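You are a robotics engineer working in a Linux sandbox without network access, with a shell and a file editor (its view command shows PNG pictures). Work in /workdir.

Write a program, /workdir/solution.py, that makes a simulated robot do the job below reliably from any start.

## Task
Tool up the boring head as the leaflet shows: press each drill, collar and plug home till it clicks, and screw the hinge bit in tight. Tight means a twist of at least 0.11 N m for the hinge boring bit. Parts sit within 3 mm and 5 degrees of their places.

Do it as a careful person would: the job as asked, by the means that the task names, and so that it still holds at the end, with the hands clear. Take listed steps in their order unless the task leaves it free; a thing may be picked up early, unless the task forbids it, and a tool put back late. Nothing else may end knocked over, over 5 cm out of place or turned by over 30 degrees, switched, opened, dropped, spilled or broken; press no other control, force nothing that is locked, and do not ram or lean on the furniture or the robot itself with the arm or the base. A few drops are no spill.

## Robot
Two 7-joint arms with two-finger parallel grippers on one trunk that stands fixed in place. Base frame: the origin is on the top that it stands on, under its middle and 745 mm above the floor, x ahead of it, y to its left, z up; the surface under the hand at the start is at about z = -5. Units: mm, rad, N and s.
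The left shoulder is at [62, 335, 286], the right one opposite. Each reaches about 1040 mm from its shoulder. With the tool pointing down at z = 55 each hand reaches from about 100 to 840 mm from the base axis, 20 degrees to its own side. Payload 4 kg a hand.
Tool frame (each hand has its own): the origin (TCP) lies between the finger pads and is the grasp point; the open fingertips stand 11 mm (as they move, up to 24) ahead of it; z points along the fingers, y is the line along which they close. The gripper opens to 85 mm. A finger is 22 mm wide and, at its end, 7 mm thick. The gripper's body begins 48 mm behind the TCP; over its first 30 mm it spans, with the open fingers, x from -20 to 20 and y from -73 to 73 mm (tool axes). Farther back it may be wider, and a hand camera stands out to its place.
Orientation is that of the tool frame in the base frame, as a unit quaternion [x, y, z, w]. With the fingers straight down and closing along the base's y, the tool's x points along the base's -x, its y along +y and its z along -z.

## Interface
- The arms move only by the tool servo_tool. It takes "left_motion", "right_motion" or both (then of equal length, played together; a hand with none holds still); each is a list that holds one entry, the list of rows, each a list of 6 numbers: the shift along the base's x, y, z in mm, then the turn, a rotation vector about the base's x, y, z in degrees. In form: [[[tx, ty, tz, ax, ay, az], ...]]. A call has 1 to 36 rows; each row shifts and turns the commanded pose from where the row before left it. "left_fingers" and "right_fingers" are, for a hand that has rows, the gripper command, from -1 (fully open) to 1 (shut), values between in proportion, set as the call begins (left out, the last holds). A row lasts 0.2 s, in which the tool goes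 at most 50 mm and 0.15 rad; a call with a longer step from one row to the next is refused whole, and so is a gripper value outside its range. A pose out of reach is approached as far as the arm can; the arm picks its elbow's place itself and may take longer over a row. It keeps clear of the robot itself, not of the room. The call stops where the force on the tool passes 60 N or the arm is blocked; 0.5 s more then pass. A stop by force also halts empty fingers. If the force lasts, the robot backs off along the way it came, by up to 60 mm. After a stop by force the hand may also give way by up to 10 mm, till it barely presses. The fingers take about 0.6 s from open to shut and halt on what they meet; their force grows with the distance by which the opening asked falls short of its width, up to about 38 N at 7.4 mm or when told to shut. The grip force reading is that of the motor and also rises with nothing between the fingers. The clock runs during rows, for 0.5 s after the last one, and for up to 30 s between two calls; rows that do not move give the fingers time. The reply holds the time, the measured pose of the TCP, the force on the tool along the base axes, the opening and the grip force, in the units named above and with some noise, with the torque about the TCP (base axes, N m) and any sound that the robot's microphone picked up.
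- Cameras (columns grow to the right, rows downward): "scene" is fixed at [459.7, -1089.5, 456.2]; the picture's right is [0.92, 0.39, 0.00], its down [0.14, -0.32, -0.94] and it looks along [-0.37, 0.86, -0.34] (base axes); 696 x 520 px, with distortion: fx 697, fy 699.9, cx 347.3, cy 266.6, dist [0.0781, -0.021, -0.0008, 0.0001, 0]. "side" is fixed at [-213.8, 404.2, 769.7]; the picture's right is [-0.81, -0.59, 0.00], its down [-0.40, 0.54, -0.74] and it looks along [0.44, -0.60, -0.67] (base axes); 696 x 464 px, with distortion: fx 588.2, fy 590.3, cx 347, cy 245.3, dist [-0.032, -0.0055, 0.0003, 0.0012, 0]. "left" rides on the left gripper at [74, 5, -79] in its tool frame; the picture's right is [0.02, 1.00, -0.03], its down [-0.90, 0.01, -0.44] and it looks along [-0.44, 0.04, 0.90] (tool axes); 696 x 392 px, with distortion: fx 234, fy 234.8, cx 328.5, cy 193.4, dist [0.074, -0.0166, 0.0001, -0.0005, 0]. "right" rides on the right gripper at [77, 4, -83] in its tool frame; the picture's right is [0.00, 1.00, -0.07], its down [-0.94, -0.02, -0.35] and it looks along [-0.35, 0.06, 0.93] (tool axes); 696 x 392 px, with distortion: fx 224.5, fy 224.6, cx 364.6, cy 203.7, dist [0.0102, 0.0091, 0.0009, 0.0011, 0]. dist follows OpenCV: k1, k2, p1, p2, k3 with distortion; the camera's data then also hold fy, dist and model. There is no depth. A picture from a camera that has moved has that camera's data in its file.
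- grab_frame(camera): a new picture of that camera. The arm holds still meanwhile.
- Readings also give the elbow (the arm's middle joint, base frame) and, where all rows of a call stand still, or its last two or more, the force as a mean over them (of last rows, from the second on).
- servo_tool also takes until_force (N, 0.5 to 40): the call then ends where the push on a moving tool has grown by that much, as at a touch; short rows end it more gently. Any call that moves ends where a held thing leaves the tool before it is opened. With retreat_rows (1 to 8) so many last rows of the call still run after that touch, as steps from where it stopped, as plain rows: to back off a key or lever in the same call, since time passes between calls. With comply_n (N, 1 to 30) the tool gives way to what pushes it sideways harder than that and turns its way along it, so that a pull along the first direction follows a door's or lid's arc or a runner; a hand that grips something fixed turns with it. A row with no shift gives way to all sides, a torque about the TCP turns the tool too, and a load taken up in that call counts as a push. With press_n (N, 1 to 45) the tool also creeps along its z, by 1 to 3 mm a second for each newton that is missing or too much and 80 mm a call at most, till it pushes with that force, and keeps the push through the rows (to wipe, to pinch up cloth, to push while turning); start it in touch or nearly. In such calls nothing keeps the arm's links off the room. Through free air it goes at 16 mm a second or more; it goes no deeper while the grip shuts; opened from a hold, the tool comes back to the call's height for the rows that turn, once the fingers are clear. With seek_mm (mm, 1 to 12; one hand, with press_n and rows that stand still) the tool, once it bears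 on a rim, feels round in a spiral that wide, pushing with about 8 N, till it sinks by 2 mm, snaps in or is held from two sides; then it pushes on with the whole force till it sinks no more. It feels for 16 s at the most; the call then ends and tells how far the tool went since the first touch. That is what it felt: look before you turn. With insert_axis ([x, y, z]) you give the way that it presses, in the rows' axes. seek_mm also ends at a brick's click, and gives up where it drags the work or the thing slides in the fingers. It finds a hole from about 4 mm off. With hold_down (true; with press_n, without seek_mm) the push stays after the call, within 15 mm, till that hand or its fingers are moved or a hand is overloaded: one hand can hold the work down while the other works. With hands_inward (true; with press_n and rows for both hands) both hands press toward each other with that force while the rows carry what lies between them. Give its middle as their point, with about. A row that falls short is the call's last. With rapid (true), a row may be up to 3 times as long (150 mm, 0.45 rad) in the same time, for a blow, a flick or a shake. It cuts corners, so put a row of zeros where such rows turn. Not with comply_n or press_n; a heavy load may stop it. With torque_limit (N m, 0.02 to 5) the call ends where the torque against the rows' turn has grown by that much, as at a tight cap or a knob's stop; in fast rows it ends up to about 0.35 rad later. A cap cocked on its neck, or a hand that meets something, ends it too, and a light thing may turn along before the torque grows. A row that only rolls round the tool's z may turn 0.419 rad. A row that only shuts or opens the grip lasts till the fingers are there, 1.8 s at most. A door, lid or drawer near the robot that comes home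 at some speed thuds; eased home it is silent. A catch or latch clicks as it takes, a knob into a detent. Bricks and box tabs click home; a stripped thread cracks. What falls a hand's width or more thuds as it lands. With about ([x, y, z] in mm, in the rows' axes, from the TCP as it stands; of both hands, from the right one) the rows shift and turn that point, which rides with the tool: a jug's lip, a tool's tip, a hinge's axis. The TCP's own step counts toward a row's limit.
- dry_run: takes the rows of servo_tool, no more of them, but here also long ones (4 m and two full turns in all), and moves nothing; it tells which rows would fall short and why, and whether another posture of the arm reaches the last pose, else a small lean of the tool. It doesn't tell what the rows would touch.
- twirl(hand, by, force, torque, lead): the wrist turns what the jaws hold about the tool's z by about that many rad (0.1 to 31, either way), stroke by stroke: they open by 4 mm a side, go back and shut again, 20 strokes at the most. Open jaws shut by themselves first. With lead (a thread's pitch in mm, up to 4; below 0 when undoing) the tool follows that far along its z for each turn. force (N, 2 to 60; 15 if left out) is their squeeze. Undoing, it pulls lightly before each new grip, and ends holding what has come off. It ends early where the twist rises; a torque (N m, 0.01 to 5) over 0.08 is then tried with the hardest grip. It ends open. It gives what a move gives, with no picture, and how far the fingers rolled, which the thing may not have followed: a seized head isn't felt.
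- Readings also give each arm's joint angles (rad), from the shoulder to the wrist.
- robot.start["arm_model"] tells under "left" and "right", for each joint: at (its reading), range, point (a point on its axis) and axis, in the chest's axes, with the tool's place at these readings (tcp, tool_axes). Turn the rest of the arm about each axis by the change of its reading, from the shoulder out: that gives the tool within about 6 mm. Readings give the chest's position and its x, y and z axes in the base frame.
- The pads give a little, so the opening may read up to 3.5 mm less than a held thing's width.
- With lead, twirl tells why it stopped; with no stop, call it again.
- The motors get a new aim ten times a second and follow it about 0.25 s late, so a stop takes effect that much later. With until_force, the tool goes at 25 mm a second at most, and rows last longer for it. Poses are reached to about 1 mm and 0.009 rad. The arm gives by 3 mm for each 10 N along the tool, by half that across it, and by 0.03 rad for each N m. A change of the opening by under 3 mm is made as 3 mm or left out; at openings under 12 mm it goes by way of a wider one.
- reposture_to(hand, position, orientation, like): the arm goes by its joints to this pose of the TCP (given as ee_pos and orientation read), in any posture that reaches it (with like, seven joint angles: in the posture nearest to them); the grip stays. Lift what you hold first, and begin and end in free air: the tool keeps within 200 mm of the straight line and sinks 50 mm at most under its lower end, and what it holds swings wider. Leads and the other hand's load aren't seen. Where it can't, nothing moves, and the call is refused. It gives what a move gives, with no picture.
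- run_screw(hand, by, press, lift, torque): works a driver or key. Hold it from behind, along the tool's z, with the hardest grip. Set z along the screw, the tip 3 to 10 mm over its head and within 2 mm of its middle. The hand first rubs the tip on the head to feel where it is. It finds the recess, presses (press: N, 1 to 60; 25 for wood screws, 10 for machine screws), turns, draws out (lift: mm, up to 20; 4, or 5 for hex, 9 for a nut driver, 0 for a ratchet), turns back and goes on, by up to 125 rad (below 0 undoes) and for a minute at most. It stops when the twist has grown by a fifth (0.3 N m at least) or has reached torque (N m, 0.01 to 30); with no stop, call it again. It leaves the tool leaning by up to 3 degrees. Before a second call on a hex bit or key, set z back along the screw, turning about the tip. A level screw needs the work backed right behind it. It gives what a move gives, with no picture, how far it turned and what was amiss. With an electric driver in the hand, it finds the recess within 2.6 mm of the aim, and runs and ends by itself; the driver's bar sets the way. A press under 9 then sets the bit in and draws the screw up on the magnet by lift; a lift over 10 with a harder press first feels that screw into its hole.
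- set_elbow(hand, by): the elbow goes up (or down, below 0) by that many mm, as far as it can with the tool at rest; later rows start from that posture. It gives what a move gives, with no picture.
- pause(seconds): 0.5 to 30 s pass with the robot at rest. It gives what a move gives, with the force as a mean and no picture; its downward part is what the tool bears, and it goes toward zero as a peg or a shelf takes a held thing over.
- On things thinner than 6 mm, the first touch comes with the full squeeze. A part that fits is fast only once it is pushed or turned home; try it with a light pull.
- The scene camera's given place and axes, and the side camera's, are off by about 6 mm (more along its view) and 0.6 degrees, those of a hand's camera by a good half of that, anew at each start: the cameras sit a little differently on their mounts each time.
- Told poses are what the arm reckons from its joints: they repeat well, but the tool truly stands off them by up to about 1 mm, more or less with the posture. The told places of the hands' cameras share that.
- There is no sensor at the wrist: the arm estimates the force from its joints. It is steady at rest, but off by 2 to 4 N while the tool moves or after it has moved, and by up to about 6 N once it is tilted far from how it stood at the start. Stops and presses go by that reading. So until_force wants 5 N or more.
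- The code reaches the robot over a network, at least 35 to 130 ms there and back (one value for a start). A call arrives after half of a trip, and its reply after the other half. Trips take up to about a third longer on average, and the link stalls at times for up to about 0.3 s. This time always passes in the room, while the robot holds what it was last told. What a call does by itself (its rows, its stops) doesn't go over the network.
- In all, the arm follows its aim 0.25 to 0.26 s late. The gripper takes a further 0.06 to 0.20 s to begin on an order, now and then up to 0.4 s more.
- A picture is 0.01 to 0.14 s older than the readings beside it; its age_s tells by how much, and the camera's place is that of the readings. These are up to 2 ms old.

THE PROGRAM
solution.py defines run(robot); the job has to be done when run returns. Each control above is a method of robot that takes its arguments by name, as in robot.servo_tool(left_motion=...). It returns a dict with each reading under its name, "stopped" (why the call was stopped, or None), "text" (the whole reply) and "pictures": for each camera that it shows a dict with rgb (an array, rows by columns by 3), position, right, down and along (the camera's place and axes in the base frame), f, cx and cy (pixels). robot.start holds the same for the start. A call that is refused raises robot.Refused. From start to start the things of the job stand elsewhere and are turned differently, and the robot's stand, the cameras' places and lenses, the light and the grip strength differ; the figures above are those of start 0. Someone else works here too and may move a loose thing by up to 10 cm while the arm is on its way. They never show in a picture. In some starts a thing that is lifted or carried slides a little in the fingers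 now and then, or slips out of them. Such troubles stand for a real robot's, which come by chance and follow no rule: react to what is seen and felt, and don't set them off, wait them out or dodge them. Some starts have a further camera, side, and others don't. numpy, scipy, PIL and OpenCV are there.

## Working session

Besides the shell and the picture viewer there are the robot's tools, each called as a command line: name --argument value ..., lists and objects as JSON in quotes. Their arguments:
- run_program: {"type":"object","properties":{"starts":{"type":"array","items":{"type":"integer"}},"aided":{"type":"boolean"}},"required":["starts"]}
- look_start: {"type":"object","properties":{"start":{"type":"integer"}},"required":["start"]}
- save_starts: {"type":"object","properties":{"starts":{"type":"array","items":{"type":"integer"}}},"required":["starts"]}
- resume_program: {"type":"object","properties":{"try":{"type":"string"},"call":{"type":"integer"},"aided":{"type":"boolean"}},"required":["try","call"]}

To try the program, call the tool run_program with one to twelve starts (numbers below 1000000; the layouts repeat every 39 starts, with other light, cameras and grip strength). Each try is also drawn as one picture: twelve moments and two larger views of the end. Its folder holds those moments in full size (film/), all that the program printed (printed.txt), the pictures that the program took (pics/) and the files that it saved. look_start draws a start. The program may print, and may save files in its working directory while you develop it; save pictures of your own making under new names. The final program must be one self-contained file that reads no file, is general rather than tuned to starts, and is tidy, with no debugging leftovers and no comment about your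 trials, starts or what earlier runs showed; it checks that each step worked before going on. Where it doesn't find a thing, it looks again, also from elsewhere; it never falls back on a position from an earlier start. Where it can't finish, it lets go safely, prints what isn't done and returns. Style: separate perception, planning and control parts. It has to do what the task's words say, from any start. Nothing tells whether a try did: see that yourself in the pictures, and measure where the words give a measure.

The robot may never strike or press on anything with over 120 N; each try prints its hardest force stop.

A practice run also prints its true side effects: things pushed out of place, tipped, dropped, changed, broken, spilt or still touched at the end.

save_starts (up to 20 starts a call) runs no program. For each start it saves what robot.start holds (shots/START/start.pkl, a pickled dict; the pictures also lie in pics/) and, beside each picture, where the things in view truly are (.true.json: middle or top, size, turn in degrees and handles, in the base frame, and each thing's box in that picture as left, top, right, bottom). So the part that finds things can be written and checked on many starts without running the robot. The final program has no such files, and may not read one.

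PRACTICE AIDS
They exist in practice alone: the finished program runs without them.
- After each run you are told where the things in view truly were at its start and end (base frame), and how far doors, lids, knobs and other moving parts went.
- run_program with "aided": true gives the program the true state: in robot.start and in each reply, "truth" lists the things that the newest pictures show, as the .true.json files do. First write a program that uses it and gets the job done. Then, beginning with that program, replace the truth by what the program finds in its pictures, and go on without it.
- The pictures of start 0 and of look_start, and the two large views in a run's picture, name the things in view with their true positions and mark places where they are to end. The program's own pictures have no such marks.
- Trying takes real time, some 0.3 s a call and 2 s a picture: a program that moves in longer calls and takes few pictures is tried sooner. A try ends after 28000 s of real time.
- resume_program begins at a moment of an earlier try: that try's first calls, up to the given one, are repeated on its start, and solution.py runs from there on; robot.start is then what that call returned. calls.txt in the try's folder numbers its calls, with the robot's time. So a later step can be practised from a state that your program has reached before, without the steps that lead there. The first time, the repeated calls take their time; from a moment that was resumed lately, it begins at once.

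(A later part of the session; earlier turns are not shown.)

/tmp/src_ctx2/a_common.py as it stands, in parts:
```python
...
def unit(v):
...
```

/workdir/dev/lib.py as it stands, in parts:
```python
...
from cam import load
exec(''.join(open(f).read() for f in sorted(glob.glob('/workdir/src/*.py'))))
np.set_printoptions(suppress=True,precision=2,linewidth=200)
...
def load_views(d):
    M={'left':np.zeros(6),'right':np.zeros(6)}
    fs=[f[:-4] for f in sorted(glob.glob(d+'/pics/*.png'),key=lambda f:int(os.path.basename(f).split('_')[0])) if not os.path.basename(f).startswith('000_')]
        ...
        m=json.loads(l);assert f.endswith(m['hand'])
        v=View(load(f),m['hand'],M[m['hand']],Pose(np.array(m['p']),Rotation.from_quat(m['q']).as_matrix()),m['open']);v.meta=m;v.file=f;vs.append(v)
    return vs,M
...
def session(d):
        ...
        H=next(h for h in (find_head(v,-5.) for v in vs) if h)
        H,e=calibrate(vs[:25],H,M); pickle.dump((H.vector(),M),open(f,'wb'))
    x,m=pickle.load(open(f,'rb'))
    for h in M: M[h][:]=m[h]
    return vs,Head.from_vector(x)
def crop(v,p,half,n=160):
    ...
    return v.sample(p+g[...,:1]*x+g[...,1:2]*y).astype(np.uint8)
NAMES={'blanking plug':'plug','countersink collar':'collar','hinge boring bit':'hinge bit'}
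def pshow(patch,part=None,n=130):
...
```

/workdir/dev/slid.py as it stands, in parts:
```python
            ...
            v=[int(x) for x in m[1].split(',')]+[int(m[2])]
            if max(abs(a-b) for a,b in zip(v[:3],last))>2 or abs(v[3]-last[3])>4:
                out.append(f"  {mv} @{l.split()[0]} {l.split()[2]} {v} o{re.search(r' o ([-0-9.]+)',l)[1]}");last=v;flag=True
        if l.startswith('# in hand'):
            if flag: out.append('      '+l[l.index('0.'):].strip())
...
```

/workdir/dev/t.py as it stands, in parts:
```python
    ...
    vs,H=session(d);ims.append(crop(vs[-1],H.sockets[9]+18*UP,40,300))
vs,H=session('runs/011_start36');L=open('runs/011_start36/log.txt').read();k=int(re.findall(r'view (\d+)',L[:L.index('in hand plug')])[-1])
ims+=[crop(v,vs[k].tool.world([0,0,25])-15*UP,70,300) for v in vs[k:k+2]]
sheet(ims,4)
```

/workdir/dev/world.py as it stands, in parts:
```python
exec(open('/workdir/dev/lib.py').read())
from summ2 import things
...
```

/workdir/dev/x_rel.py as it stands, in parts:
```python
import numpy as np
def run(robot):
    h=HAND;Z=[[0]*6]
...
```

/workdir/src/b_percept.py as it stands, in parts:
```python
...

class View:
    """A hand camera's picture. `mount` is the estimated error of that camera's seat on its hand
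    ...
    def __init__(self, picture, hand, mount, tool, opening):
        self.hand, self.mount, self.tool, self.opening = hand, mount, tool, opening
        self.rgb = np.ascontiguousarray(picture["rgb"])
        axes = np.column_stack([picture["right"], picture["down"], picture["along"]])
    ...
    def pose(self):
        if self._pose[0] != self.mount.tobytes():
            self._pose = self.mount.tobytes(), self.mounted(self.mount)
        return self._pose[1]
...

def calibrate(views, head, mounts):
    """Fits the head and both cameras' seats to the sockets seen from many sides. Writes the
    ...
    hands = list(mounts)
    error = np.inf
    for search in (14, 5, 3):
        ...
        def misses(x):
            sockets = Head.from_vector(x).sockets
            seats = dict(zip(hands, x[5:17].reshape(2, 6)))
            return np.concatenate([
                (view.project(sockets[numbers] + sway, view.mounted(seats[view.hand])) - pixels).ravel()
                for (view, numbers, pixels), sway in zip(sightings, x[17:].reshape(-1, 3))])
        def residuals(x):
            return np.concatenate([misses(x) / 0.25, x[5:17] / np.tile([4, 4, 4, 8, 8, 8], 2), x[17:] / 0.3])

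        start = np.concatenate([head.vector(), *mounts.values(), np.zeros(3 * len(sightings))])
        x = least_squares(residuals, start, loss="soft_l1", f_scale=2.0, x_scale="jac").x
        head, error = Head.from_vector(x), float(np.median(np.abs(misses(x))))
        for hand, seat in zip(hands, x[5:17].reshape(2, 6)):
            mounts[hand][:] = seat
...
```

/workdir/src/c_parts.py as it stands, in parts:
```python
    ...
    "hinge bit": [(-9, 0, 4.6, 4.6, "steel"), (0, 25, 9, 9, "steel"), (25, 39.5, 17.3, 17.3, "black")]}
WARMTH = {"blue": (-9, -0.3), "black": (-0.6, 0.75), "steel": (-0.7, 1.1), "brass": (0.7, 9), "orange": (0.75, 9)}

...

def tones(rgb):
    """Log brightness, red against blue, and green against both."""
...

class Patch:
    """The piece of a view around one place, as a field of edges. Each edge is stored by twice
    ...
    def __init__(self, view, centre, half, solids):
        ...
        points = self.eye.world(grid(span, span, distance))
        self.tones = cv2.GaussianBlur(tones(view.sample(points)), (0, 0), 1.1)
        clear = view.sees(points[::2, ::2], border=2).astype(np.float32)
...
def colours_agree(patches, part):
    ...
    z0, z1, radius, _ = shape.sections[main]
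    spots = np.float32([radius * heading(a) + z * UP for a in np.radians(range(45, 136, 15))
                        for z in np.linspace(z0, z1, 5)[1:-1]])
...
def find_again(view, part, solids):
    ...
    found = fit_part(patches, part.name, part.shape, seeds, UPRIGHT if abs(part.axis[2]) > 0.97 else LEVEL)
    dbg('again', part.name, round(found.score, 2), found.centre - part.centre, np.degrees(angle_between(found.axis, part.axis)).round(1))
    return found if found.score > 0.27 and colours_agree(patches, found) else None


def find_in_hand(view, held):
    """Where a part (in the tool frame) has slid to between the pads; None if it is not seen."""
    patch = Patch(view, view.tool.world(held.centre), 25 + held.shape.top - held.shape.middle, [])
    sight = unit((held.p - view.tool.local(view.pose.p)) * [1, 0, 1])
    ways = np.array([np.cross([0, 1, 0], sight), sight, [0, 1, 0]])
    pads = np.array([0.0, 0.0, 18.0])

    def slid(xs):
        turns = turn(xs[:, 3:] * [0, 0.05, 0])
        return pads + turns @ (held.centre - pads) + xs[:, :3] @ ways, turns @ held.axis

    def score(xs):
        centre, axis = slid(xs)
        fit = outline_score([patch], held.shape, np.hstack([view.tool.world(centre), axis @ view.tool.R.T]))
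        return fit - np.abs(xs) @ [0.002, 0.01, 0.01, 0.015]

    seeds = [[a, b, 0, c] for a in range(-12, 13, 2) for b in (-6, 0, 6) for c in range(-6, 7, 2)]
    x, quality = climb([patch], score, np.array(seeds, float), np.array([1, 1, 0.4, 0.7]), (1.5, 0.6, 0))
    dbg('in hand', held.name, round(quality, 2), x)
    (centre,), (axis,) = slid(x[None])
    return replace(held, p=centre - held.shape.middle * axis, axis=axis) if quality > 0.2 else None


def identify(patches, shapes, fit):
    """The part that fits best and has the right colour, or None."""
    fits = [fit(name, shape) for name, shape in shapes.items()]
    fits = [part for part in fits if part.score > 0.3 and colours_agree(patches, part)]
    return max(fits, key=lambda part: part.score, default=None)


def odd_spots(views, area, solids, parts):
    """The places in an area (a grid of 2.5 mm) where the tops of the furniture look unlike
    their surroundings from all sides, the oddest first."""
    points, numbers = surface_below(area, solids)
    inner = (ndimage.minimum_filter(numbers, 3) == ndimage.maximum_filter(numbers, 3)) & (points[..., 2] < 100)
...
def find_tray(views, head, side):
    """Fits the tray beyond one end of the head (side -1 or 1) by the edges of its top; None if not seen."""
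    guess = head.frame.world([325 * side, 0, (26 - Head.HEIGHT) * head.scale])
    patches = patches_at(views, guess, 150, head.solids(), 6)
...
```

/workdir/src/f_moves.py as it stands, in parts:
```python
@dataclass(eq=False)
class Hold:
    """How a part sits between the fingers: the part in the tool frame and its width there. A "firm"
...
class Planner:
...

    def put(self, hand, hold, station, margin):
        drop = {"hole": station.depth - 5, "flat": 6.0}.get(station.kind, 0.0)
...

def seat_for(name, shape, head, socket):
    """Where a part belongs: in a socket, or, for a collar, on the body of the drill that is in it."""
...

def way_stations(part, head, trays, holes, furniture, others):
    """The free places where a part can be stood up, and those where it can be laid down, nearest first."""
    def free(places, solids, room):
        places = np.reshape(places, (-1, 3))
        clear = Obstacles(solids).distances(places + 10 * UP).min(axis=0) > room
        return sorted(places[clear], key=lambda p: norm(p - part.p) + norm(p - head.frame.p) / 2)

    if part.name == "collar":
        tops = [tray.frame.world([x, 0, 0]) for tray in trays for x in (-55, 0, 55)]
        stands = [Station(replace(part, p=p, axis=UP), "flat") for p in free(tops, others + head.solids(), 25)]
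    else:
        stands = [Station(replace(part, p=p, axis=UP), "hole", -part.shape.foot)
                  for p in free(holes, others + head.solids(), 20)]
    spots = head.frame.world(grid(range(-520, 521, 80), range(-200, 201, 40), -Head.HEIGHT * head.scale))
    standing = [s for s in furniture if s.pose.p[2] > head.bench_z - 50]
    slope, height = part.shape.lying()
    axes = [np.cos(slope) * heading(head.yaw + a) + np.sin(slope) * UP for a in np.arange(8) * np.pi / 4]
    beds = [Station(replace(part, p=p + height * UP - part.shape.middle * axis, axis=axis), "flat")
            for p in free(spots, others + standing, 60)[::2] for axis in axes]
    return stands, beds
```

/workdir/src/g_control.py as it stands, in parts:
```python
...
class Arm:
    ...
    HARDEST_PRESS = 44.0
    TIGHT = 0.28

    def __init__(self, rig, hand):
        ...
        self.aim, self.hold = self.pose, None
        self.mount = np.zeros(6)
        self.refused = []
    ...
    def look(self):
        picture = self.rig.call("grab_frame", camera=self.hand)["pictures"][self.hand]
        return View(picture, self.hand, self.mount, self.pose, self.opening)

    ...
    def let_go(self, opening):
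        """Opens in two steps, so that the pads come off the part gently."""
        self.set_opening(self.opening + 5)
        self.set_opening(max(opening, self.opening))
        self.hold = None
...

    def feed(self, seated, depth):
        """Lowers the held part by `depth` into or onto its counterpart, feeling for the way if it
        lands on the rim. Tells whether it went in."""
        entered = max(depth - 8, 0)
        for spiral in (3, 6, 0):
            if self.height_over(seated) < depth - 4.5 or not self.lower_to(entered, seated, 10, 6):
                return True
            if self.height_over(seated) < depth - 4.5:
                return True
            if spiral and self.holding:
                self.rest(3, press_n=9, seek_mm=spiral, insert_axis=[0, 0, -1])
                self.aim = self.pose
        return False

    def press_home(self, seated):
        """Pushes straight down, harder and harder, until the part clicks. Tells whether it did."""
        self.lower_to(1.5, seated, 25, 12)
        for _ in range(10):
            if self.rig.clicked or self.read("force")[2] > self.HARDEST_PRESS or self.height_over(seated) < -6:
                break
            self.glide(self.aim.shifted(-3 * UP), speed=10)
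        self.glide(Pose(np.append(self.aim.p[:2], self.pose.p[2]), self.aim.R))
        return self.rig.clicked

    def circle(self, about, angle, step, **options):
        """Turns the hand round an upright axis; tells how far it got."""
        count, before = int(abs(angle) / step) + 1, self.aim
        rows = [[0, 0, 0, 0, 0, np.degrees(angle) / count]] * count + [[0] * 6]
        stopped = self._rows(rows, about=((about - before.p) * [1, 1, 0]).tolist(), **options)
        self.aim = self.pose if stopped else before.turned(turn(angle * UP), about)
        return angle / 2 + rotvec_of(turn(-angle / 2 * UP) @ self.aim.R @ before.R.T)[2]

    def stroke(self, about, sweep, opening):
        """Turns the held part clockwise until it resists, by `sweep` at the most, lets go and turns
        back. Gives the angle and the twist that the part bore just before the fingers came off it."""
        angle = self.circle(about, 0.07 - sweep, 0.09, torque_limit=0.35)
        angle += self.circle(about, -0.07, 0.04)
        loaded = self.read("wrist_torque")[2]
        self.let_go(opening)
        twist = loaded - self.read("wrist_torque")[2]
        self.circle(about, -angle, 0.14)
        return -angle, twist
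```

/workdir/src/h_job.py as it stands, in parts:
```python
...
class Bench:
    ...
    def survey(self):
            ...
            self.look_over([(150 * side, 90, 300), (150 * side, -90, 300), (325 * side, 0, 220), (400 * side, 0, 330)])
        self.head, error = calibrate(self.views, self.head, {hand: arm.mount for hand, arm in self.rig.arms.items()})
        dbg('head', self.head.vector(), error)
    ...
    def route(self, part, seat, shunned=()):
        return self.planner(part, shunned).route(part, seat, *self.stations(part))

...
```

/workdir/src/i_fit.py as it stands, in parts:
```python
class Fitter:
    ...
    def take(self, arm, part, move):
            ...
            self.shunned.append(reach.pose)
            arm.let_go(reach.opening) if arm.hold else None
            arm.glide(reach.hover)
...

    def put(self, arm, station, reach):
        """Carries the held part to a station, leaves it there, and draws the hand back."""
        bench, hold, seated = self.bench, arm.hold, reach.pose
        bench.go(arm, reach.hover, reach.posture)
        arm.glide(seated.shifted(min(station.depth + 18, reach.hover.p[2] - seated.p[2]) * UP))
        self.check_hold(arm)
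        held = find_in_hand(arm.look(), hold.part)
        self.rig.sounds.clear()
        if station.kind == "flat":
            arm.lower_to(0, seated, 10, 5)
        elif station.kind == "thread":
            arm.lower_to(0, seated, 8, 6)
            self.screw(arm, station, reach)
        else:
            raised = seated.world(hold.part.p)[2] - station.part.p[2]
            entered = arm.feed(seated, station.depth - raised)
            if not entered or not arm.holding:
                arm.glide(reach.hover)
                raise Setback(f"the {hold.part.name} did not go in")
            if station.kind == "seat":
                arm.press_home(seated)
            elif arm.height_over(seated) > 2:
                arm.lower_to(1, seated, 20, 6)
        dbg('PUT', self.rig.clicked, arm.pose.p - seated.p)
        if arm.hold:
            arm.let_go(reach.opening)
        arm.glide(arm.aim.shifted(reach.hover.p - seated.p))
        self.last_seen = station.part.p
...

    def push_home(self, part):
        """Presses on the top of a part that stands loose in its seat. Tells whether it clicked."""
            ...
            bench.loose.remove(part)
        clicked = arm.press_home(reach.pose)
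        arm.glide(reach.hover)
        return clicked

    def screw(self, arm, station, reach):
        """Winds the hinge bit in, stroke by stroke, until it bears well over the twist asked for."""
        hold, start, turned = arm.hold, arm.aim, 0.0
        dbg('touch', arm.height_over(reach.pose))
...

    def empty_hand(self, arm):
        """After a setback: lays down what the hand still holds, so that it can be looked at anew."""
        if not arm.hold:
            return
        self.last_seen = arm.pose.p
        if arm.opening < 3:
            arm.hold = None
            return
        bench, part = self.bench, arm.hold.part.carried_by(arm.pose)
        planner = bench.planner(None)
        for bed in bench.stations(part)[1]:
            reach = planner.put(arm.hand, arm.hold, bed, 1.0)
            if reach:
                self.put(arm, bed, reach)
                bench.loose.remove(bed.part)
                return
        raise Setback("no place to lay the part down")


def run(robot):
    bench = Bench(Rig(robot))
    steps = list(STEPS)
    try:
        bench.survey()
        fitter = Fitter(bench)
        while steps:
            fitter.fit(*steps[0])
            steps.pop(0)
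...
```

```bash
cd /workdir; (cat dev/x_rel.py | sed 's/;show(r,f.*;return r/;return r/'; echo "HAND='right';PLAN='''
do([[0,0,12,0,0,0]])
do([[30,0,0,0,0,0]])
for k in range(16):
    r=do([[0,0,-1,0,0,0]]*(12 if k==0 else 8),until_force=4);z=r['right_ee_pos'][2];f=r['right_force'][2]
    if k%2: do([[0,0,1.2,0,0,0]])
    show(do(o=o+5),f'{k} {z} {f}')
    r=do(o=0)
    if not 17<r['right_opening']<21: break
    do([[0,0,4,0,0,0]]);do([[0,3,0,0,0,2]])
'''") > solution.py
```

```text
(no output)
```

resume_program --try "017_start9" --call 359 --aided true

```text
start 9: the program ran to its end; ended at 675 s after 90 calls; force stops 0; side effects: head blank1 is still touched; picture: runs/020_start9/film.png
truly, at the start (base frame, mm): thin black drill middle [263.0, 10.0, 45.0], turned -93.0 degrees; thin orange drill middle [331.0, 114.0, 45.0], turned -93.0 degrees; thin black drill middle [328.0, 60.0, 45.0], turned -93.0 degrees; thin orange drill middle [229.0, -639.0, 45.0], turned -93.0 degrees; thin black drill middle [269.0, 117.0, 45.0], turned -93.0 degrees; thick black drill middle [232.0, -585.0, 45.0], turned -93.0 degrees; thick orange drill middle [297.0, -535.0, 45.0], turned -93.0 degrees; countersink collar middle [311.0, -600.0, 33.0], turned 82.0 degrees; countersink collar middle [268.0, -636.0, 33.0], turned -83.0 degrees; blanking plug middle [176.0, 89.0, 8.0], turned 48.0 degrees; blanking plug middle [315.0, -494.0, 8.0], turned 177.0 degrees; hinge boring bit middle [433.0, 19.0, 11.0], turned -33.0 degrees; boring head leaflet middle [604.0, -293.0, 133.0], turned -96.0 degrees
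truly, at the end (base frame, mm): thin black drill middle [279.0, -177.0, 109.0], turned -108.0 degrees; thin orange drill middle [278.0, -208.0, 109.0], turned -78.0 degrees; thin black drill middle [276.0, -239.0, 109.0], turned -93.0 degrees; thin orange drill middle [275.0, -270.0, 109.0], turned -33.0 degrees; thin black drill middle [273.0, -301.0, 109.0], turned -78.0 degrees; thick black drill middle [283.0, -114.0, 109.0], turned -92.0 degrees; thick orange drill middle [271.0, -332.0, 109.0], turned -108.0 degrees; countersink collar middle [311.0, -600.0, 33.0], turned 82.0 degrees; countersink collar middle [268.0, -636.0, 33.0], turned -83.0 degrees; blanking plug middle [297.0, 122.0, 41.0], turned 179.0 degrees; blanking plug middle [315.0, -494.0, 8.0], turned 177.0 degrees; hinge boring bit middle [433.0, 19.0, 11.0], turned -33.0 degrees
start [-2.2, 2.7, 1.6] 18.9 36.9 [266.0, 63.0, 34.0] 0 
0 52.2 2.1 [-0.9, 3.2, 1.6] 23.6 0.0 [297.0, 64.0, 37.0] 0 
1 51.8 2.4 [-1.2, 1.8, 1.8] 23.6 0.1 [297.0, 67.0, 37.0] 0 
2 53.0 2.9 [-1.6, 2.5, 2.5] 23.6 0.1 [297.0, 71.0, 37.0] 0 
3 52.8 1.1 [-1.1, 3.7, 0.2] 23.6 0.1 [297.0, 75.0, 37.0] 0 
4 53.6 2.2 [-1.9, 2.0, 1.5] 23.6 0.2 [297.0, 78.0, 37.0] 0 
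5 53.8 1.7 [-1.4, 2.6, 0.6] 23.6 0.1 [297.0, 82.0, 37.0] 0 
6 54.9 1.4 [-0.6, 2.9, 0.8] 23.6 0.0 [297.0, 85.0, 37.0] 0 
7 54.7 1.5 [0.0, 2.7, 0.8] 23.6 0.1 [297.0, 89.0, 37.0] 0 
8 55.6 1.5 [-2.0, 3.9, 1.0] 23.6 0.0 [298.0, 92.0, 37.0] 0 
9 55.6 0.3 [-0.8, 3.0, 0.0] 23.6 0.1 [298.0, 97.0, 37.0] 0 
10 56.7 0.2 [-0.8, 3.7, -0.6] 23.6 0.0 [298.0, 100.0, 37.0] 0 
11 56.6 2.1 [-1.8, 3.5, 0.9] 23.6 0.2 [298.0, 103.0, 37.0] 0 
12 57.4 0.2 [-1.2, 3.6, -0.4] 23.6 0.1 [297.0, 107.0, 37.0] 0 
13 57.4 0.1 [-1.4, 2.7, 0.7] 23.6 0.1 [297.0, 111.0, 37.0] 0 
14 58.3 1.0 [-1.3, 2.2, 0.7] 23.6 0.0 [298.0, 115.0, 37.0] 0 
15 58.2 0.3 [-2.2, 1.7, -0.1] 23.6 0.1 [298.0, 118.0, 37.0] 0
```

```bash
cd /workdir; cat > dev/col.py <<'E'
exec(open('/workdir/dev/lib.py').read())
for d in sum([sorted(glob.glob(f'runs/{r}_start*')) for r in sys.argv[1:]],[]):
    vs,H=session(d);vs=vs[:25];out=[]
    for hand in('left','right'):
        pts=H.frame.world(grid(np.arange(-160,161,8),[-27,-22,22,27],-24).reshape(-1,3)*H.scale)
        t=np.vstack([tones(v.sample(pts))[v.sees(pts+UP,H.solids())] for v in vs if v.hand==hand]);out.append(np.median(t,0))
    W={}
    for x in truths(vs):
        nm=NAMES.get(x['name'],x['name'])
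        if nm not in SECTIONS or nm=='hinge bit': continue
        sh=Shape(SECTIONS[nm],H.scale);tl=np.radians(x['tilt']);ax=heading(np.radians(x['yaw']+180))*np.sin(tl)+UP*np.cos(tl);c=np.array(x['centre'],float)
        P=patches_at(vs,c,62,H.solids()+robot_solids(),6)
        if not P: continue
        p=fit_part(P,nm,sh,[*c,*ax],np.array([1,1,1,.1,.1,.1]),(1.0,0));colours_agree(P,p)
        W.setdefault(nm.replace('thin ','').replace('thick ','')[:3],[]).append(p.note[0])
    print(d[-7:],*[o.round(2) for o in out],' '.join(f'{k} {min(v):.2f}..{max(v):.2f}' for k,v in sorted(W.items())),flush=True)
E
export OMP_NUM_THREADS=1 OPENBLAS_NUM_THREADS=1; (python3 dev/col.py 017 > /tmp/c1 2>&1 &  python3 dev/col.py 010 > /tmp/c2 2>&1; wait); cat /tmp/c1 /tmp/c2
```

```text
start11 [ 4.95 -0.02  0.06] [ 4.97 -0.04  0.02] bla 0.04..0.06 col 0.91..1.08 ora 1.44..1.65 plu -0.89..-0.84
start12 [ 4.8  -0.16 -0.05] [ 4.8  -0.24 -0.03] bla -0.22..-0.14 col 0.65..0.68 ora 1.50..1.77 plu -1.02..-0.89
start13 [ 4.8  -0.2   0.01] [ 4.84 -0.1   0.01] bla -0.18..-0.12 col 0.58..0.87 ora 1.23..1.39 plu -1.07..-0.93
_start2 [ 4.8  -0.27  0.04] [ 4.89 -0.04 -0.09] bla -0.17..-0.06 col 0.75..0.84 ora 1.19..1.42 plu -1.11..-1.09
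_start3 [ 4.75  0.02 -0.06] [ 4.95 -0.06  0.09] bla -0.05..0.01 col 0.92..1.05 ora 1.30..1.36 plu -0.96..-0.94
_start5 [ 4.5   0.06 -0.04] [ 4.42 -0.02  0.04] bla -0.01..0.06 col 0.92..1.03 ora 1.35..1.47 plu -0.94..-0.91
_start6 [ 4.46  0.09 -0.06] [ 4.48  0.13 -0.06] bla 0.05..0.11 col 0.96..1.03 ora 1.40..1.86 plu -0.89..-0.89
_start7 [4.89 0.06 0.04] [5.   0.04 0.05] bla 0.05..0.08 col 0.95..0.96 ora 1.15..1.26 plu -1.13..-0.88
_start8 [4.51 0.05 0.06] [4.67 0.23 0.12] bla 0.02..0.19 col 1.04..1.05 ora 1.33..1.84 plu -0.91..-0.88
_start9 [ 5.05 -0.11 -0.07] [ 5.15 -0.09 -0.02] bla -0.00..0.03 col 0.82..1.02 ora 1.10..1.49 plu -1.07..-1.04
_start0 [4.71 0.05 0.03] [ 4.85 -0.02 -0.11] bla 0.00..0.09 col 0.81..0.98 ora 1.20..1.41 plu -1.09..-1.07
_start1 [ 4.49 -0.02  0.05] [ 4.67  0.06 -0.16] bla 0.04..0.07 col 1.17..1.21 ora 1.20..1.30 plu -0.73..-0.64
start10 [ 4.5   0.08 -0.06] [ 4.64  0.02 -0.04] bla -0.00..0.03 col 0.88..0.98 ora 1.21..1.51 plu -0.86..-0.72
start18 [ 4.71 -0.18  0.04] [4.82 0.02 0.03] bla -0.20..0.06 col 0.61..0.64 ora 1.26..1.43 plu -0.87..-0.75
start24 [ 4.5   0.1  -0.15] [4.7  0.03 0.03] bla 0.07..0.21 col 0.83..1.09 ora 1.29..1.71 plu -0.75..-0.69
start28 [ 4.91  0.05 -0.02] [ 4.83  0.01 -0.02] bla 0.02..0.05 col 0.78..0.85 ora 1.83..1.87 plu -0.77..-0.54
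_start4 [ 4.54  0.1  -0.03] [ 4.59 -0.03  0.1 ] bla 0.01..0.08 col 1.05..1.22 ora 1.02..1.28 plu -0.91..-0.69
_start5 [ 4.48  0.06 -0.04] [ 4.6  -0.04  0.03] bla 0.01..0.07 col 0.99..1.01 ora 1.51..1.58 plu -0.95..-0.93
```

```bash
cd /workdir; cat > dev/slid2.py <<'E'
import re,sys,glob,numpy as np
np.set_printoptions(suppress=True,precision=1)
S={};K=[]
for d in sorted(glob.glob(f'runs/{sys.argv[1]}_start*')):
    for blk in open(d+'/log.txt').read().split('# MOVE ')[1:]:
        h=blk.split('\n')[0]
        if '# in hand' not in blk: continue
        ax=np.array(h[h.index('[')+1:h.index(']')].split(),float)
        v=np.array([[int(x) for x in m.split(',')] for m in re.findall(r"'slid': \(\[(.*?)\]",blk.split('# in hand')[0])])
        if not len(v): continue
        key=(re.search('drill|plug|collar|hinge',h)[0],'firm' if 'firm' in h else round(ax[0]/.35)*.35)
        S.setdefault(key,[]).append(v.mean(0))
        for m in re.finditer(r"-> \[[^]]*, ([-0-9.]+)\] F (\[.*?\]).*\n\d+ .*seek_mm=(\d).*since the first touch': (\[.*?\])",blk): K.append(f'{d[-2:]} {key} {v.mean(0)} F{m[2]} s{m[3]} {m[4]}')
for k,v in S.items(): print(k,len(v),np.mean(v,0),np.std(v,0))
print('\n'.join(K))
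E
python3 dev/slid2.py 017
```

```text
('drill', 'firm') 63 [ 1.1 -0.  -0.2] [0.6 0.3 0.4]
('plug', -1.0499999999999998) 5 [ 0.3  0.  -0.9] [0.5 0.3 0.2]
('plug', 0.7) 9 [ 1.8  0.  -2.6] [0.4 0.2 0.8]
('plug', 'firm') 18 [-0.2 -0.1 -0.6] [0.5 0.3 0.4]
('plug', -0.7) 15 [0.4 0.1 0.1] [0.3 0.3 0.7]
('collar', 'firm') 14 [ 0.7 -0.1 -0.6] [0.5 0.3 0.4]
('hinge', -0.7) 5 [0.9 0.1 0.2] [0.6 0.2 0.6]
('hinge', 'firm') 6 [ 0.7  0.  -0.6] [0.6 0.2 0.6]
('plug', 1.0499999999999998) 5 [ 0.6  0.1 -0.6] [0.9 0.2 0.4]
('hinge', 0.7) 1 [ 1.  -2.2 -1.7] [0. 0. 0.]
('plug', -0.35) 3 [ 0.9  0.3 -0.1] [0.5 0.1 0.7]
('hinge', -1.0499999999999998) 1 [ 0.   0.2 -0.2] [0. 0. 0.]
('collar', 0.7) 1 [-0.7  0.3 -0.3] [0. 0. 0.]
('hinge', 1.0499999999999998) 1 [0.5 0.8 0. ] [0. 0. 0.]
('plug', 0.0) 1 [ 0.5 -0.2 -0.2] [0. 0. 0.]
11 ('drill', 'firm') [ 2.  -0.2 -1. ] F[0.6, 0.4, 0.3] s3 [-0.9, 0.3, 0.1]
11 ('drill', 'firm') [ 2.2  0.2 -1. ] F[-0.1, 1.2, 0.6] s3 [-1.0, 0.5, 0.1]
12 ('drill', 'firm') [1.2 0.4 0. ] F[-1.4, -0.9, -1.8] s3 [0.6, 1.0, 0.1]
13 ('drill', 'firm') [ 1.4  0.  -0.4] F[0.5, -0.4, -1.4] s3 [-1.1, -0.3, 0.1]
13 ('drill', 'firm') [ 1.7  0.  -0.2] F[2.1, 0.3, -1.1] s3 [0.5, 0.1, -15.2]
13 ('drill', 'firm') [ 0.2  0.  -0.2] F[0.5, -0.7, -1.3] s3 [0.3, -0.9, 0.1]
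t2 ('hinge', 0.7) [ 1.  -2.2 -1.7] F[-0.3, -1.4, -0.5] s3 [-1.4, 3.0, -8.3]
t5 ('drill', 'firm') [ 1.4 -0.9 -0.3] F[0.4, 0.7, 1.5] s3 [0.0, -0.4, -0.9]
t5 ('drill', 'firm') [ 2.1 -0.7 -0.7] F[0.5, -1.9, 0.6] s3 [0.0, -1.0, -16.1]
t5 ('drill', 'firm') [1.8 0.2 0. ] F[2.2, -1.0, -0.4] s3 [0.4, -0.5, -0.9]
t5 ('drill', 'firm') [ 2.  -0.6 -1. ] F[0.6, 1.2, -0.8] s3 [-0.3, 0.5, -0.8]
t7 ('drill', 'firm') [ 1.2  0.  -0.4] F[-0.6, 1.1, 0.2] s3 [-0.2, 1.0, 0.2]
t7 ('drill', 'firm') [ 1.  -0.2 -0.4] F[-1.1, 2.0, 1.1] s3 [0.6, 0.9, -14.2]
t8 ('drill', 'firm') [1.  0.8 0.2] F[0.5, -0.7, 0.9] s3 [-0.3, -0.4, -0.8]
t8 ('drill', 'firm') [0.6 0.4 0.6] F[-0.7, -2.3, -1.0] s3 [0.2, -0.5, -0.8]
t8 ('drill', 'firm') [2.4 0.  0. ] F[1.2, 0.6, 0.2] s3 [-1.0, -3.3, -18.6]
t9 ('drill', 'firm') [1.1 0.  0.6] F[-1.0, 1.8, -1.0] s3 [0.1, -1.1, 0.1]
t9 ('drill', 'firm') [ 1.7 -0.2  0.8] F[-1.5, 0.0, -1.2] s3 [-0.1, -0.2, -14.8]
t9 ('drill', 'firm') [1.7 0.  0. ] F[1.5, 1.7, -1.0] s3 [0.1, -0.7, -15.0]
t9 ('drill', 'firm') [ 1.5 -0.2 -0.2] F[1.3, 1.3, 0.8] s3 [-0.3, -0.6, -14.9]
t9 ('drill', 'firm') [1.4 0.  0.2] F[-1.5, 0.3, -0.8] s3 [0.3, -0.4, -14.8]
t9 ('drill', 'firm') [1.6 0.9 0.7] F[-0.5, 0.7, -0.8] s3 [-0.4, 1.0, 0.1]
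t9 ('drill', 'firm') [2.5 0.2 0. ] F[-1.1, 1.0, -0.1] s3 [-1.2, 2.5, -17.3]
```

```bash
cd /workdir; cat > dev/ed.py <<'E'
def sub(f,a,b,n=1):
    f='/workdir/src/'+{'a':'a_common','b':'b_percept','c':'c_parts','d':'d_kin','e':'e_plan','f':'f_moves','g':'g_control','h':'h_job','i':'i_fit'}[f]+'.py'
    s=open(f).read()
    if isinstance(a,tuple):
        i=s.index(a[0]);j=s.index(a[1],i+1) if a[1] else len(s);s=s[:i]+b+s[j:]
    else:
        assert a in s,(f,a);s=s.replace(a,b,n)
    open(f,'w').write(s)
E
python3 - <<'E'
import sys;sys.path.insert(0,'dev')
from ed import sub
sub('b',('class View:','        self.rgb ='),'''class Camera:
    """What is learnt about one hand camera: the error of its seat on the hand (a shift in mm and
    a turn in mrad, in camera axes), and its colour cast."""

    def __init__(self):
        self.mount, self.cast = np.zeros(6), np.zeros(3, np.float32)


class View:
    """A hand camera's picture, with the pose and opening of that hand."""

    def __init__(self, picture, camera, tool, opening):
        self.camera, self.tool, self.opening = camera, tool, opening
''')
sub('b','''        if self._pose[0] != self.mount.tobytes():
            self._pose = self.mount.tobytes(), self.mounted(self.mount)''','''        if self._pose[0] is not self.camera.mount:
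            self._pose = self.camera.mount, self.mounted(self.camera.mount)''')
sub('b',('def calibrate(','    error = np.inf'),'''def calibrate(views, head):
    """Fits the head and the cameras' seats to the sockets seen from many sides. Gives the head
    and the remaining error in pixels."""
    cameras = list(dict.fromkeys(view.camera for view in views))
    end = 5 + 6 * len(cameras)
''')
sub('b','seats = dict(zip(hands, x[5:17].reshape(2, 6)))','seats = dict(zip(cameras, x[5:end].reshape(-1, 6)))')
sub('b','seats[view.hand]','seats[view.camera]')
sub('b','x[17:]','x[end:]',3)
sub('b','x[5:17] / np.tile([4, 4, 4, 8, 8, 8], 2)','x[5:end] / np.resize([4, 4, 4, 8, 8, 8], end - 5)')
sub('b','*mounts.values()','*(camera.mount for camera in cameras)')
sub('b',('        for hand, seat in zip(hands','@dataclass\nclass Leaflet'),'''        for camera, seat in zip(cameras, x[5:end].reshape(-1, 6)):
            camera.mount = seat
    return head, error


def tones(rgb):
    """Log brightness, red against blue, and green against both."""
    mix = np.float32([[1 / 3, 1.2, -0.9], [1 / 3, 0, 1.8], [1 / 3, -1.2, -0.9]])
    return np.log(np.float32(rgb) + 10) @ mix


def balance_colours(views, head):
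    """Takes each camera's colour cast from the head's grey top plate."""
    plate = head.frame.world(grid(range(-160, 161, 8), [-27, -22, 22, 27], -24).reshape(-1, 3) * head.scale)
    for camera in {view.camera for view in views}:
        greys = np.vstack([tones(view.sample(plate))[view.sees(plate + UP, head.solids())]
                           for view in views if view.camera is camera])
        if len(greys):
            camera.cast[1:] = np.median(greys, axis=0)[1:]


''')
sub('c',('def tones(','class Patch'),'')
sub('c','tones(view.sample(points)), (0, 0), 1.1)','tones(view.sample(points)) - view.camera.cast, (0, 0), 1.1)')
sub('c',('WARMTH = ','\n\n\n'),'WARMTH = {"blue": (-9, -0.25), "black": (-0.45, 0.6), "brass": (0.4, 9), "orange": (0.6, 9)}')
sub('c','''    spots = np.float32([radius * heading''','''    radius *= 0.7 if len(set(shape.materials)) == 1 else 1
    spots = np.float32([radius * heading''')
sub('c',("    dbg('again'",'def identify'),'''    dbg('again', part.name, round(found.score, 2), found.centre - part.centre, np.degrees(angle_between(found.axis, part.axis)).round(1))
    if found.score < 0.25 or found.score < 0.45 and not colours_agree(patches, found):
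        return None
    # A small error of height looks like a shift along the line of sight, so such a shift is not believed.
    sight = unit(found.centre - view.pose.p)
    back = np.clip((part.centre - found.centre) @ sight * sight[2], -1.5, 1.5) / sight[2]
    return replace(found, p=found.p + back * sight * [1, 1, 0])


def find_in_hand(view, held):
    """Where a part (in the tool frame) has slid to between the pads: the part itself if it shows
    no clear change, None if it is not seen."""
    down = unit(view.tool.R[2] * [-1, 0, -1])
    ways = np.array([down, np.cross([0, 1, 0], down), [0, 1, 0]])
    pads, length = np.array([0.0, 0.0, 18.0]), held.shape.top - held.shape.foot
    patch = Patch(view, view.tool.world(held.centre + length / 8 * down), 22 + length / 2, [])

    def slid(xs):
        turns = turn(xs[:, 3:] * [0, 0.05, 0])
        return pads + turns @ (held.centre - pads) + xs[:, :3] @ ways, turns @ held.axis

    def score(xs):
        centre, axis = slid(xs)
        fit = outline_score([patch], held.shape, np.hstack([view.tool.world(centre), axis @ view.tool.R.T]))
        return fit - np.minimum(np.abs(xs), 8) @ [0.003, 0.012, 0.01, 0.008]

    freedom, play = np.array([1, 1, 0.4, 0.7]), np.array([2, 1.5, 1.2, 1.0])
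    _, unmoved = climb([patch], score, np.zeros((1, 4)), freedom, (0.6, 0), lambda xs: np.clip(xs, -play, play))
    seeds = [[a, b, 0, c] for a in np.arange(-6, 0.7 * length, 2) for b in (-4, 0, 4) for c in range(-10, 11, 2)]
    x, best = climb([patch], score, np.array(seeds), freedom, (1.5, 0.6, 0))
    dbg('in hand', held.name, round(unmoved, 2), round(best, 2), x)
    if best < max(unmoved + 0.08, 0.2):
        return held if unmoved > 0.2 else None
    (centre,), (axis,) = slid(x[None])
    return replace(held, p=centre - held.shape.middle * axis, axis=axis)


''')
sub('c','(26 - Head.HEIGHT)','(26.5 - Head.HEIGHT)')
sub('g','self.mount = np.zeros(6)','self.camera = Camera()')
sub('g','View(picture, self.hand, self.mount, self.pose','View(picture, self.camera, self.pose')
sub('h','''calibrate(self.views, self.head, {hand: arm.mount for hand, arm in self.rig.arms.items()})''','''calibrate(self.views, self.head)
        balance_colours(self.views, self.head)''')
s=open('dev/lib.py').read()
s=s.replace("M={'left':np.zeros(6),'right':np.zeros(6)}","M={'left':Camera(),'right':Camera()}").replace("View(load(f),m['hand'],M","View(load(f),M").replace("v.meta=m;","v.meta=m;v.hand=m['hand'];")
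s=s.replace("calibrate(vs[:25],H,M); pickle.dump((H.vector(),M)","calibrate(vs[:25],H); pickle.dump((H.vector(),{h:M[h].mount for h in M})").replace("    for h in M: M[h][:]=m[h]\n","    for h in M: M[h].mount=m[h]\n    balance_colours(vs[:25],Head.from_vector(x))\n")
open('dev/lib.py','w').write(s)
E
cat > dev/inh.py <<'E'
exec(open('/workdir/dev/lib.py').read())
rng=np.random.default_rng(0);R={}
for d in sys.argv[1:]:
    vs,H=session('runs/'+d)
    for blk in open(f'runs/{d}/log.txt').read().split('# MOVE ')[1:]:
        h=blk.split('\n')[0];m=re.search(r'view (\d+)\n# in hand',blk)
        if not m or 'firm' not in h: continue
        nm=re.match(r'[a-z ]+',h)[0].strip();ax=np.array(h[h.index('[')+1:h.index(']')].split(),float)
        if 'drill' in nm and rng.random()<.55: continue
        hold=min(holds_for(Part(nm,Shape(SECTIONS[nm],H.scale),np.zeros(3),UP)),key=lambda x:norm(x.part.axis-ax));v=vs[int(m[1])]
        for sl,ro in((0,0),(4,0),(9,0),(2,12)):
            T=turn([0,np.radians(ro),0]);pads=18*UP;pr=replace(hold.part,p=pads+T@(hold.part.p-pads)-sl*UP,axis=T@hold.part.axis)
            f=find_in_hand(v,pr);k=(nm.split()[-1],sl,ro)
            R.setdefault(k,[]).append('=' if f is pr else '?' if f is None else '%.0f,%.0f'%tuple((f.at(f.shape.foot)-hold.part.at(f.shape.foot))[[0,2]]))
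for k in sorted(R): print(*k,' '.join(R[k]))
E
export OMP_NUM_THREADS=1 OPENBLAS_NUM_THREADS=1; time (python3 dev/inh.py 017_start2 017_start3 017_start12 > /tmp/c1 2>&1 &  python3 dev/inh.py 017_start5 017_start8 017_start11 > /tmp/c2 2>&1; wait); cat /tmp/c1 /tmp/c2
```

```text
bit 0 0 = =
bit 2 12 = -17,-5
bit 4 0 -1,0 -0,0
bit 9 0 -1,1 -0,-0
collar 0 0 = = = =
collar 2 12 0,-2 1,-3 1,-2 1,-3
collar 4 0 = = = =
collar 9 0 -0,-2 1,-3 1,-3 1,-3
drill 0 0 = = = = = = = = = =
drill 2 12 = = = = = = = = 0,-1 =
drill 4 0 = = = = = = = = = =
drill 9 0 0,0 -0,-1 -0,-0 0,-2 0,-2 0,-0 -0,-0 0,-1 0,-1 0,1
plug 0 0 -3,2 = -4,3 -4,4 -3,1 =
plug 2 12 -3,1 -4,3 -3,1 -4,5 -3,1 -3,1
plug 4 0 -3,2 -4,3 -3,2 -4,6 -3,1 -4,3
plug 9 0 -3,2 -5,3 -3,2 -4,4 -5,4 -5,4
bit 0 0 = = =
bit 2 12 0,-2 -0,1 10,0
bit 4 0 = -1,1 -4,7
bit 9 0 1,-2 -1,5 -4,7
collar 0 0 = = = = = =
collar 2 12 2,-5 = 1,-2 = 1,-3 -0,-2
collar 4 0 = = = = = =
collar 9 0 3,-5 2,-3 3,-6 1,-4 1,-3 -0,-2
drill 0 0 = = = = = = = = = =
drill 2 12 = = = = = = = = 0,-2 =
drill 4 0 = = = = = = = = = =
drill 9 0 1,-3 1,-1 1,-2 1,-3 0,-1 -0,-0 = = 0,-2 1,-1
plug 0 0 -4,4 -4,4 = -5,4 = -4,1
plug 2 12 -4,4 -5,5 -2,-1 -5,2 -4,4 -6,-1
plug 4 0 -3,1 -5,5 -4,3 -5,1 -4,4 -4,1
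plug 9 0 -4,4 -4,4 -4,3 -2,-2 -5,5 -5,3
real	0m11.283s
user	0m20.213s
sys	0m1.011s
```

```bash
cd /workdir; python3 - <<'E'
import sys;sys.path.insert(0,'dev')
from ed import sub
sub('f',('def way_stations',None),'''def way_stations(part, head, trays, holes, furniture, others):
    """The free places, nearest first, where a part can be stood in a hole, stood on a flat top, or laid down."""
    def free(places, solids, room):
        places = np.reshape(places, (-1, 3))
        clear = Obstacles(solids).distances(places + 10 * UP).min(axis=0) > room
        return list(places[clear])

    def nearest(places):
        return sorted(places, key=lambda p: norm(p - part.p) + norm(p - head.frame.p) / 2)

    holes = nearest(free(holes, others + head.solids(), 20))
    tops = free([tray.frame.world([x, 0, 0]) for tray in trays for x in (-55, 0, 55)], others + head.solids(), 28)
    spots = head.frame.world(grid(range(-520, 521, 80), range(-200, 201, 40), -Head.HEIGHT * head.scale))
    spots = nearest(free(spots, others + [s for s in furniture if s.pose.p[2] > head.bench_z - 50], 60))[::2]
    slope, height = part.shape.lying()
    axes = [np.cos(slope) * heading(head.yaw + a) + np.sin(slope) * UP for a in np.arange(8) * np.pi / 4]
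    return ([Station(replace(part, p=p, axis=UP), "hole", -part.shape.foot) for p in holes if part.name not in STEADY],
            [Station(replace(part, p=p - part.shape.foot * UP, axis=UP), "flat") for p in nearest(tops) + spots[:8]],
            [Station(replace(part, p=p + height * UP - part.shape.middle * axis, axis=axis), "flat")
             for p in spots for axis in axes])


''')
sub('f','def seat_for(','''STEADY = ("plug", "collar")


def seat_for(''')
sub('h','''        return self.planner(part, shunned).route(part, seat, *self.stations(part))''','''        holes, flats, beds = self.stations(part)
        return self.planner(part, shunned).route(part, seat, flats if part.name in STEADY else holes, beds)''')
E
export OMP_NUM_THREADS=1 OPENBLAS_NUM_THREADS=1; time (LATE=1 python3 dev/world.py $(seq 0 2 38) > /tmp/c1 2>&1 & LATE=1 python3 dev/world.py $(seq 1 2 37) > /tmp/c2 2>&1; wait); cat /tmp/c1 /tmp/c2 | sort -n | sed 's/  */ /g'
```

```text
0 8s | l90>l45>l l53>l | r r20 | l-45>l~180
1 50s | rE3.1>r45>l FAIL[40s] | r r-20 | l-38>r-28~120
2 11s | rE2.0>r-38>r r90>l45>r | r r | l-70>l53>r~180
3 9s | lE3.3>l45>l r-53>l | r r | r-70>l-38>r~180
4 6s | rE2.8>r-45>r rE2.0>r-53>r | r r | l-53>r~180
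5 15s | l90>r45>l l-90>l-38>l | l-45>r r10 | l-53>r10~135
6 9s | l53>l r-38>r-10 | r r-10 | lE3.1>l-53>r-10~120
7 9s | l110>r-38>r rE3.3>r53>r | r r | l-38>r~180
8 11s | l45>l rE2.3>r45>l | r r10 | l90>l-53>r-10~142
9 11s | l-70>l53>l rE2.8>r45>r10 | r r | l-53>r~180
10 6s | FAIL r45>l | r r10 | l53>r10~112
11 9s | l110>r-53>l l-45>r | r r | r45>r~180
12 10s | l90>l53>l r-45>l | r r | l-38>r~180
13 8s | l-45>l l53>l10 | r r10 | r53>r10~142
14 9s | l-90>l-45>l lE2.0>l53>l10 | r r | l-53>r~150
15 10s | lE2.0>l45>l l-90>l-45>l | r r | lE3.1>l-53>r~180
16 12s | l90>r-38>r r110>l-38>r | r r | rE4.4>r-45>r~180
17 13s | lE2.0>r53>r r90>r45>r | r r | r-90>r45>r~180
18 10s | l45>l r45>l10 | r r10 | l-70>l-45>r10~158
19 9s | l90>l45>l r-53>l | r r | l-53>r~180
20 9s | r130>r45>l r-90>l-45>l | r10 r-20 | l-53>l-10~75
21 7s | l45>r l90>r-38>r | r r | l-53>r~180
22 12s | lE4.1>r45>l r45>r | r r | l-90>l-53>r~180
23 10s | l90>l45>l r45>r | r r | l-38>r~180
24 10s | lE3.7>l-45>l r70>r45>l20 | r r-10 | l90>l-53>l~180
25 10s | r110>l45>l r-53>r-20 | r r-20 | l53>r-20~105
26 11s | rE3.1>l-45>l l-53>l10 | r r10 | l-53>r10~135
27 5s | r53>r r-45>r | r r | r53>r~180
28 9s | r45>r r110>l45>r | r r | r-110>r53>r~180
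29 11s | lE2.8>l45>l rE3.4>r-45>l | r r-10 | r53>l10~90
30 8s | r45>l r45>l | r r | lE3.1>l-53>r~180
31 9s | rE2.8>l-53>l rE2.8>r53>r | r r | l-45>r~180
32 8s | l-53>r rE2.0>r45>r | r r | rE3.4>l53>r~180
33 10s | rE3.1>l45>l r45>r | r r | l-45>r~180
34 10s | r-110>r45>r r-70>r-45>r | r r | r-53>r~180
35 9s | l90>l53>l lE2.0>l-45>l | r r | l-53>r~180
36 7s | l45>r l-38>r | r r | r38>r~180
37 9s | l53>l r45>l10 | r r20 | r38>r20~120
38 11s | l90>r-38>r r-90>l45>r | r r | l45>r~180
real	3m50.303s
user	6m56.232s
sys	0m0.448s
```

```bash
cd /workdir; python3 - <<'E'
import sys;sys.path.insert(0,'dev')
from ed import sub
sub('g',('    def press_home',None),'''    def press_home(self, seated):
        """Pushes straight down, harder and harder, until the part clicks. Tells whether it clicked
        or at least bore the push."""
        self.lower_to(1.5, seated, 25, 12)
        for _ in range(12):
            force = self.read("force")[2]
            if self.rig.clicked or force > self.HARDEST_PRESS or self.height_over(seated) < -6:
                break
            self.glide(self.aim.shifted(-3 * UP), speed=10)
        self.glide(Pose(np.append(self.aim.p[:2], self.pose.p[2]), self.aim.R))
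        return self.rig.clicked or force > self.HARDEST_PRESS / 2

    def circle(self, about, angle, step, **options):
        """Turns the hand round an upright axis, by about `step` a row; tells how far it got."""
        calls, turned = int(abs(angle) / (30 * step)) + 1, 0.0
        count = int(abs(angle) / calls / step) + 1
        rows = [[0, 0, 0, 0, 0, np.degrees(angle) / calls / count]] * count + [[0] * 6]
        for _ in range(calls):
            stopped = self._rows(rows, about=((about - self.aim.p) * [1, 1, 0]).tolist(), **options)
            goal, turned = self.aim.turned(turn(angle / calls * UP), about), turned + angle / calls
            self.aim = self.pose if stopped else goal
            if stopped:
                return turned + rotvec_of(self.aim.R @ goal.R.T)[2]
        return turned

    def stroke(self, about, sweep, opening):
        """Turns the held part clockwise until it resists, by `sweep` at the most, lets go and turns
        back. Gives the angle and the twist that the part bore just before the fingers came off it."""
        angle = self.circle(about, self.PROOF - sweep, 0.055, torque_limit=0.35)
        angle += self.circle(about, -self.PROOF, 0.03)
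        loaded = self.read("wrist_torque")[2]
        self.let_go(opening)
        twist = loaded - self.read("wrist_torque")[2]
        self.circle(about, -angle, 0.14)
        return -angle, twist


''')
sub('g','    TIGHT = 0.28\n','    TIGHT, PROOF = 0.28, 0.05\n')
sub('i',('    def put(','    def push_home'),'''    def put(self, arm, station, reach):
        """Carries the held part to a station, leaves it there, and draws the hand back."""
        bench, seated, name = self.bench, reach.pose, station.part.name
        bench.go(arm, reach.hover, reach.posture)
        self.check_hold(arm)
        self.rig.sounds.clear()
        depth = station.depth - (seated.world(arm.hold.part.p) - station.part.p)[2]
        arm.lower_to(depth + 8, seated, 25, 8)
        if station.kind == "flat":
            arm.lower_to(-8, seated, 6, 5)
        elif station.kind == "thread":
            self.screw(arm, station, reach)
        elif not arm.feed(seated, depth) or station.kind == "seat" and not arm.press_home(seated):
            arm.glide(reach.hover, speed=40)
            raise Setback(f"the {name} did not go in")
        elif station.kind == "hole":
            arm.lower_to(0.5, seated, 15, 6)
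        dbg('PUT', self.rig.clicked, arm.pose.p - seated.p)
        arm.let_go(reach.opening)
        arm.glide(arm.aim.shifted(reach.hover.p - seated.p))
        self.last_seen = station.part.p
        if station.kind == "seat" and not self.rig.clicked and not self.push_home(station.part):
            raise Setback(f"the {name} did not click home")
        (bench.loose if station.kind in ("flat", "hole") else bench.fitted).append(station.part)
        bench.find_again(arm.look(), station.part)

''')
sub('i','''        clicked = arm.press_home(reach.pose)
        arm.glide(reach.hover)
        return clicked''','''        arm.press_home(reach.pose)
        arm.glide(reach.hover)
        return self.rig.clicked''')
sub('i','''        hold, start, turned''','''        arm.lower_to(0, reach.pose, 8, 6)
        hold, start, turned''')
sub('i',"arm.let_go(reach.opening) if arm.hold else None","arm.let_go(reach.opening)")
sub('g','''        self.set_opening(self.opening + 5)
''','''        if self.hold:
            self.set_opening(self.opening + 5)
''')
sub('g',('    def feed(','    def press_home'),'''    def feed(self, seated, depth):
        """Lowers the held part by `depth` into or onto its counterpart, feeling for the way if it
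        lands on the rim. Tells whether it went in."""
        def entered():
            return self.holding and (self.rig.clicked or self.height_over(seated) < max(depth - 5, 1.5))

        for spiral in (3, 6, 0):
            if not entered():
                self.lower_to(max(depth - 8, 0), seated, 10, 6)
            if spiral and self.holding and not entered():
                self.rest(3, press_n=9, seek_mm=spiral, insert_axis=[0, 0, -1])
                self.aim = self.pose
        return entered()

''')
sub('i',('    def empty_hand','def run('),'''    def empty_hand(self, arm):
        """After a setback: sets down what the hand still holds, so that it can be gripped anew."""
        bench, spoilt = self.bench, []
        for _ in range(5):
            if arm.hold:
                self.last_seen = arm.pose.p
            if not arm.hold or arm.opening < 2:
                arm.hold = None
                return
            held = find_in_hand(arm.look(), arm.hold.part) or arm.hold.part
            arm.hold = replace(arm.hold, part=held, width=round(arm.opening + 1))
            holes, flats, beds = bench.stations(held.carried_by(arm.pose))
            planner = bench.planner(None)
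            options = ((station, planner.put(arm.hand, arm.hold, station, 1.0)) for station in holes * (not spoilt) + flats + beds
                       if all(norm(station.part.p - place) > 5 for place in spoilt))
            station, reach = next((option for option in options if option[1]), (None, None))
            if not station:
                break
            try:
                self.put(arm, station, reach)
            except Setback as setback:
                print(setback)
                spoilt.append(station.part.p)
        raise Setback("no place was found to set the part down")


''')
E
sed -i "s/if '# in hand' not in blk/if 'until_f=8' not in blk/; s/blk.split('# in hand')\[0\]/blk.split('until_f=8')[1]/" dev/slid2.py
sed -i "s/if l.startswith('# in hand'):/if l.startswith(('# PUT','# touch')):/; s/if flag: out.append.*/pass/; s/>2 or abs(v\[3\]-last\[3\])>4/>3 or abs(v[3]-last[3])>6/" dev/slid.py
sh dev/build.sh
```

```text
(no output)
```

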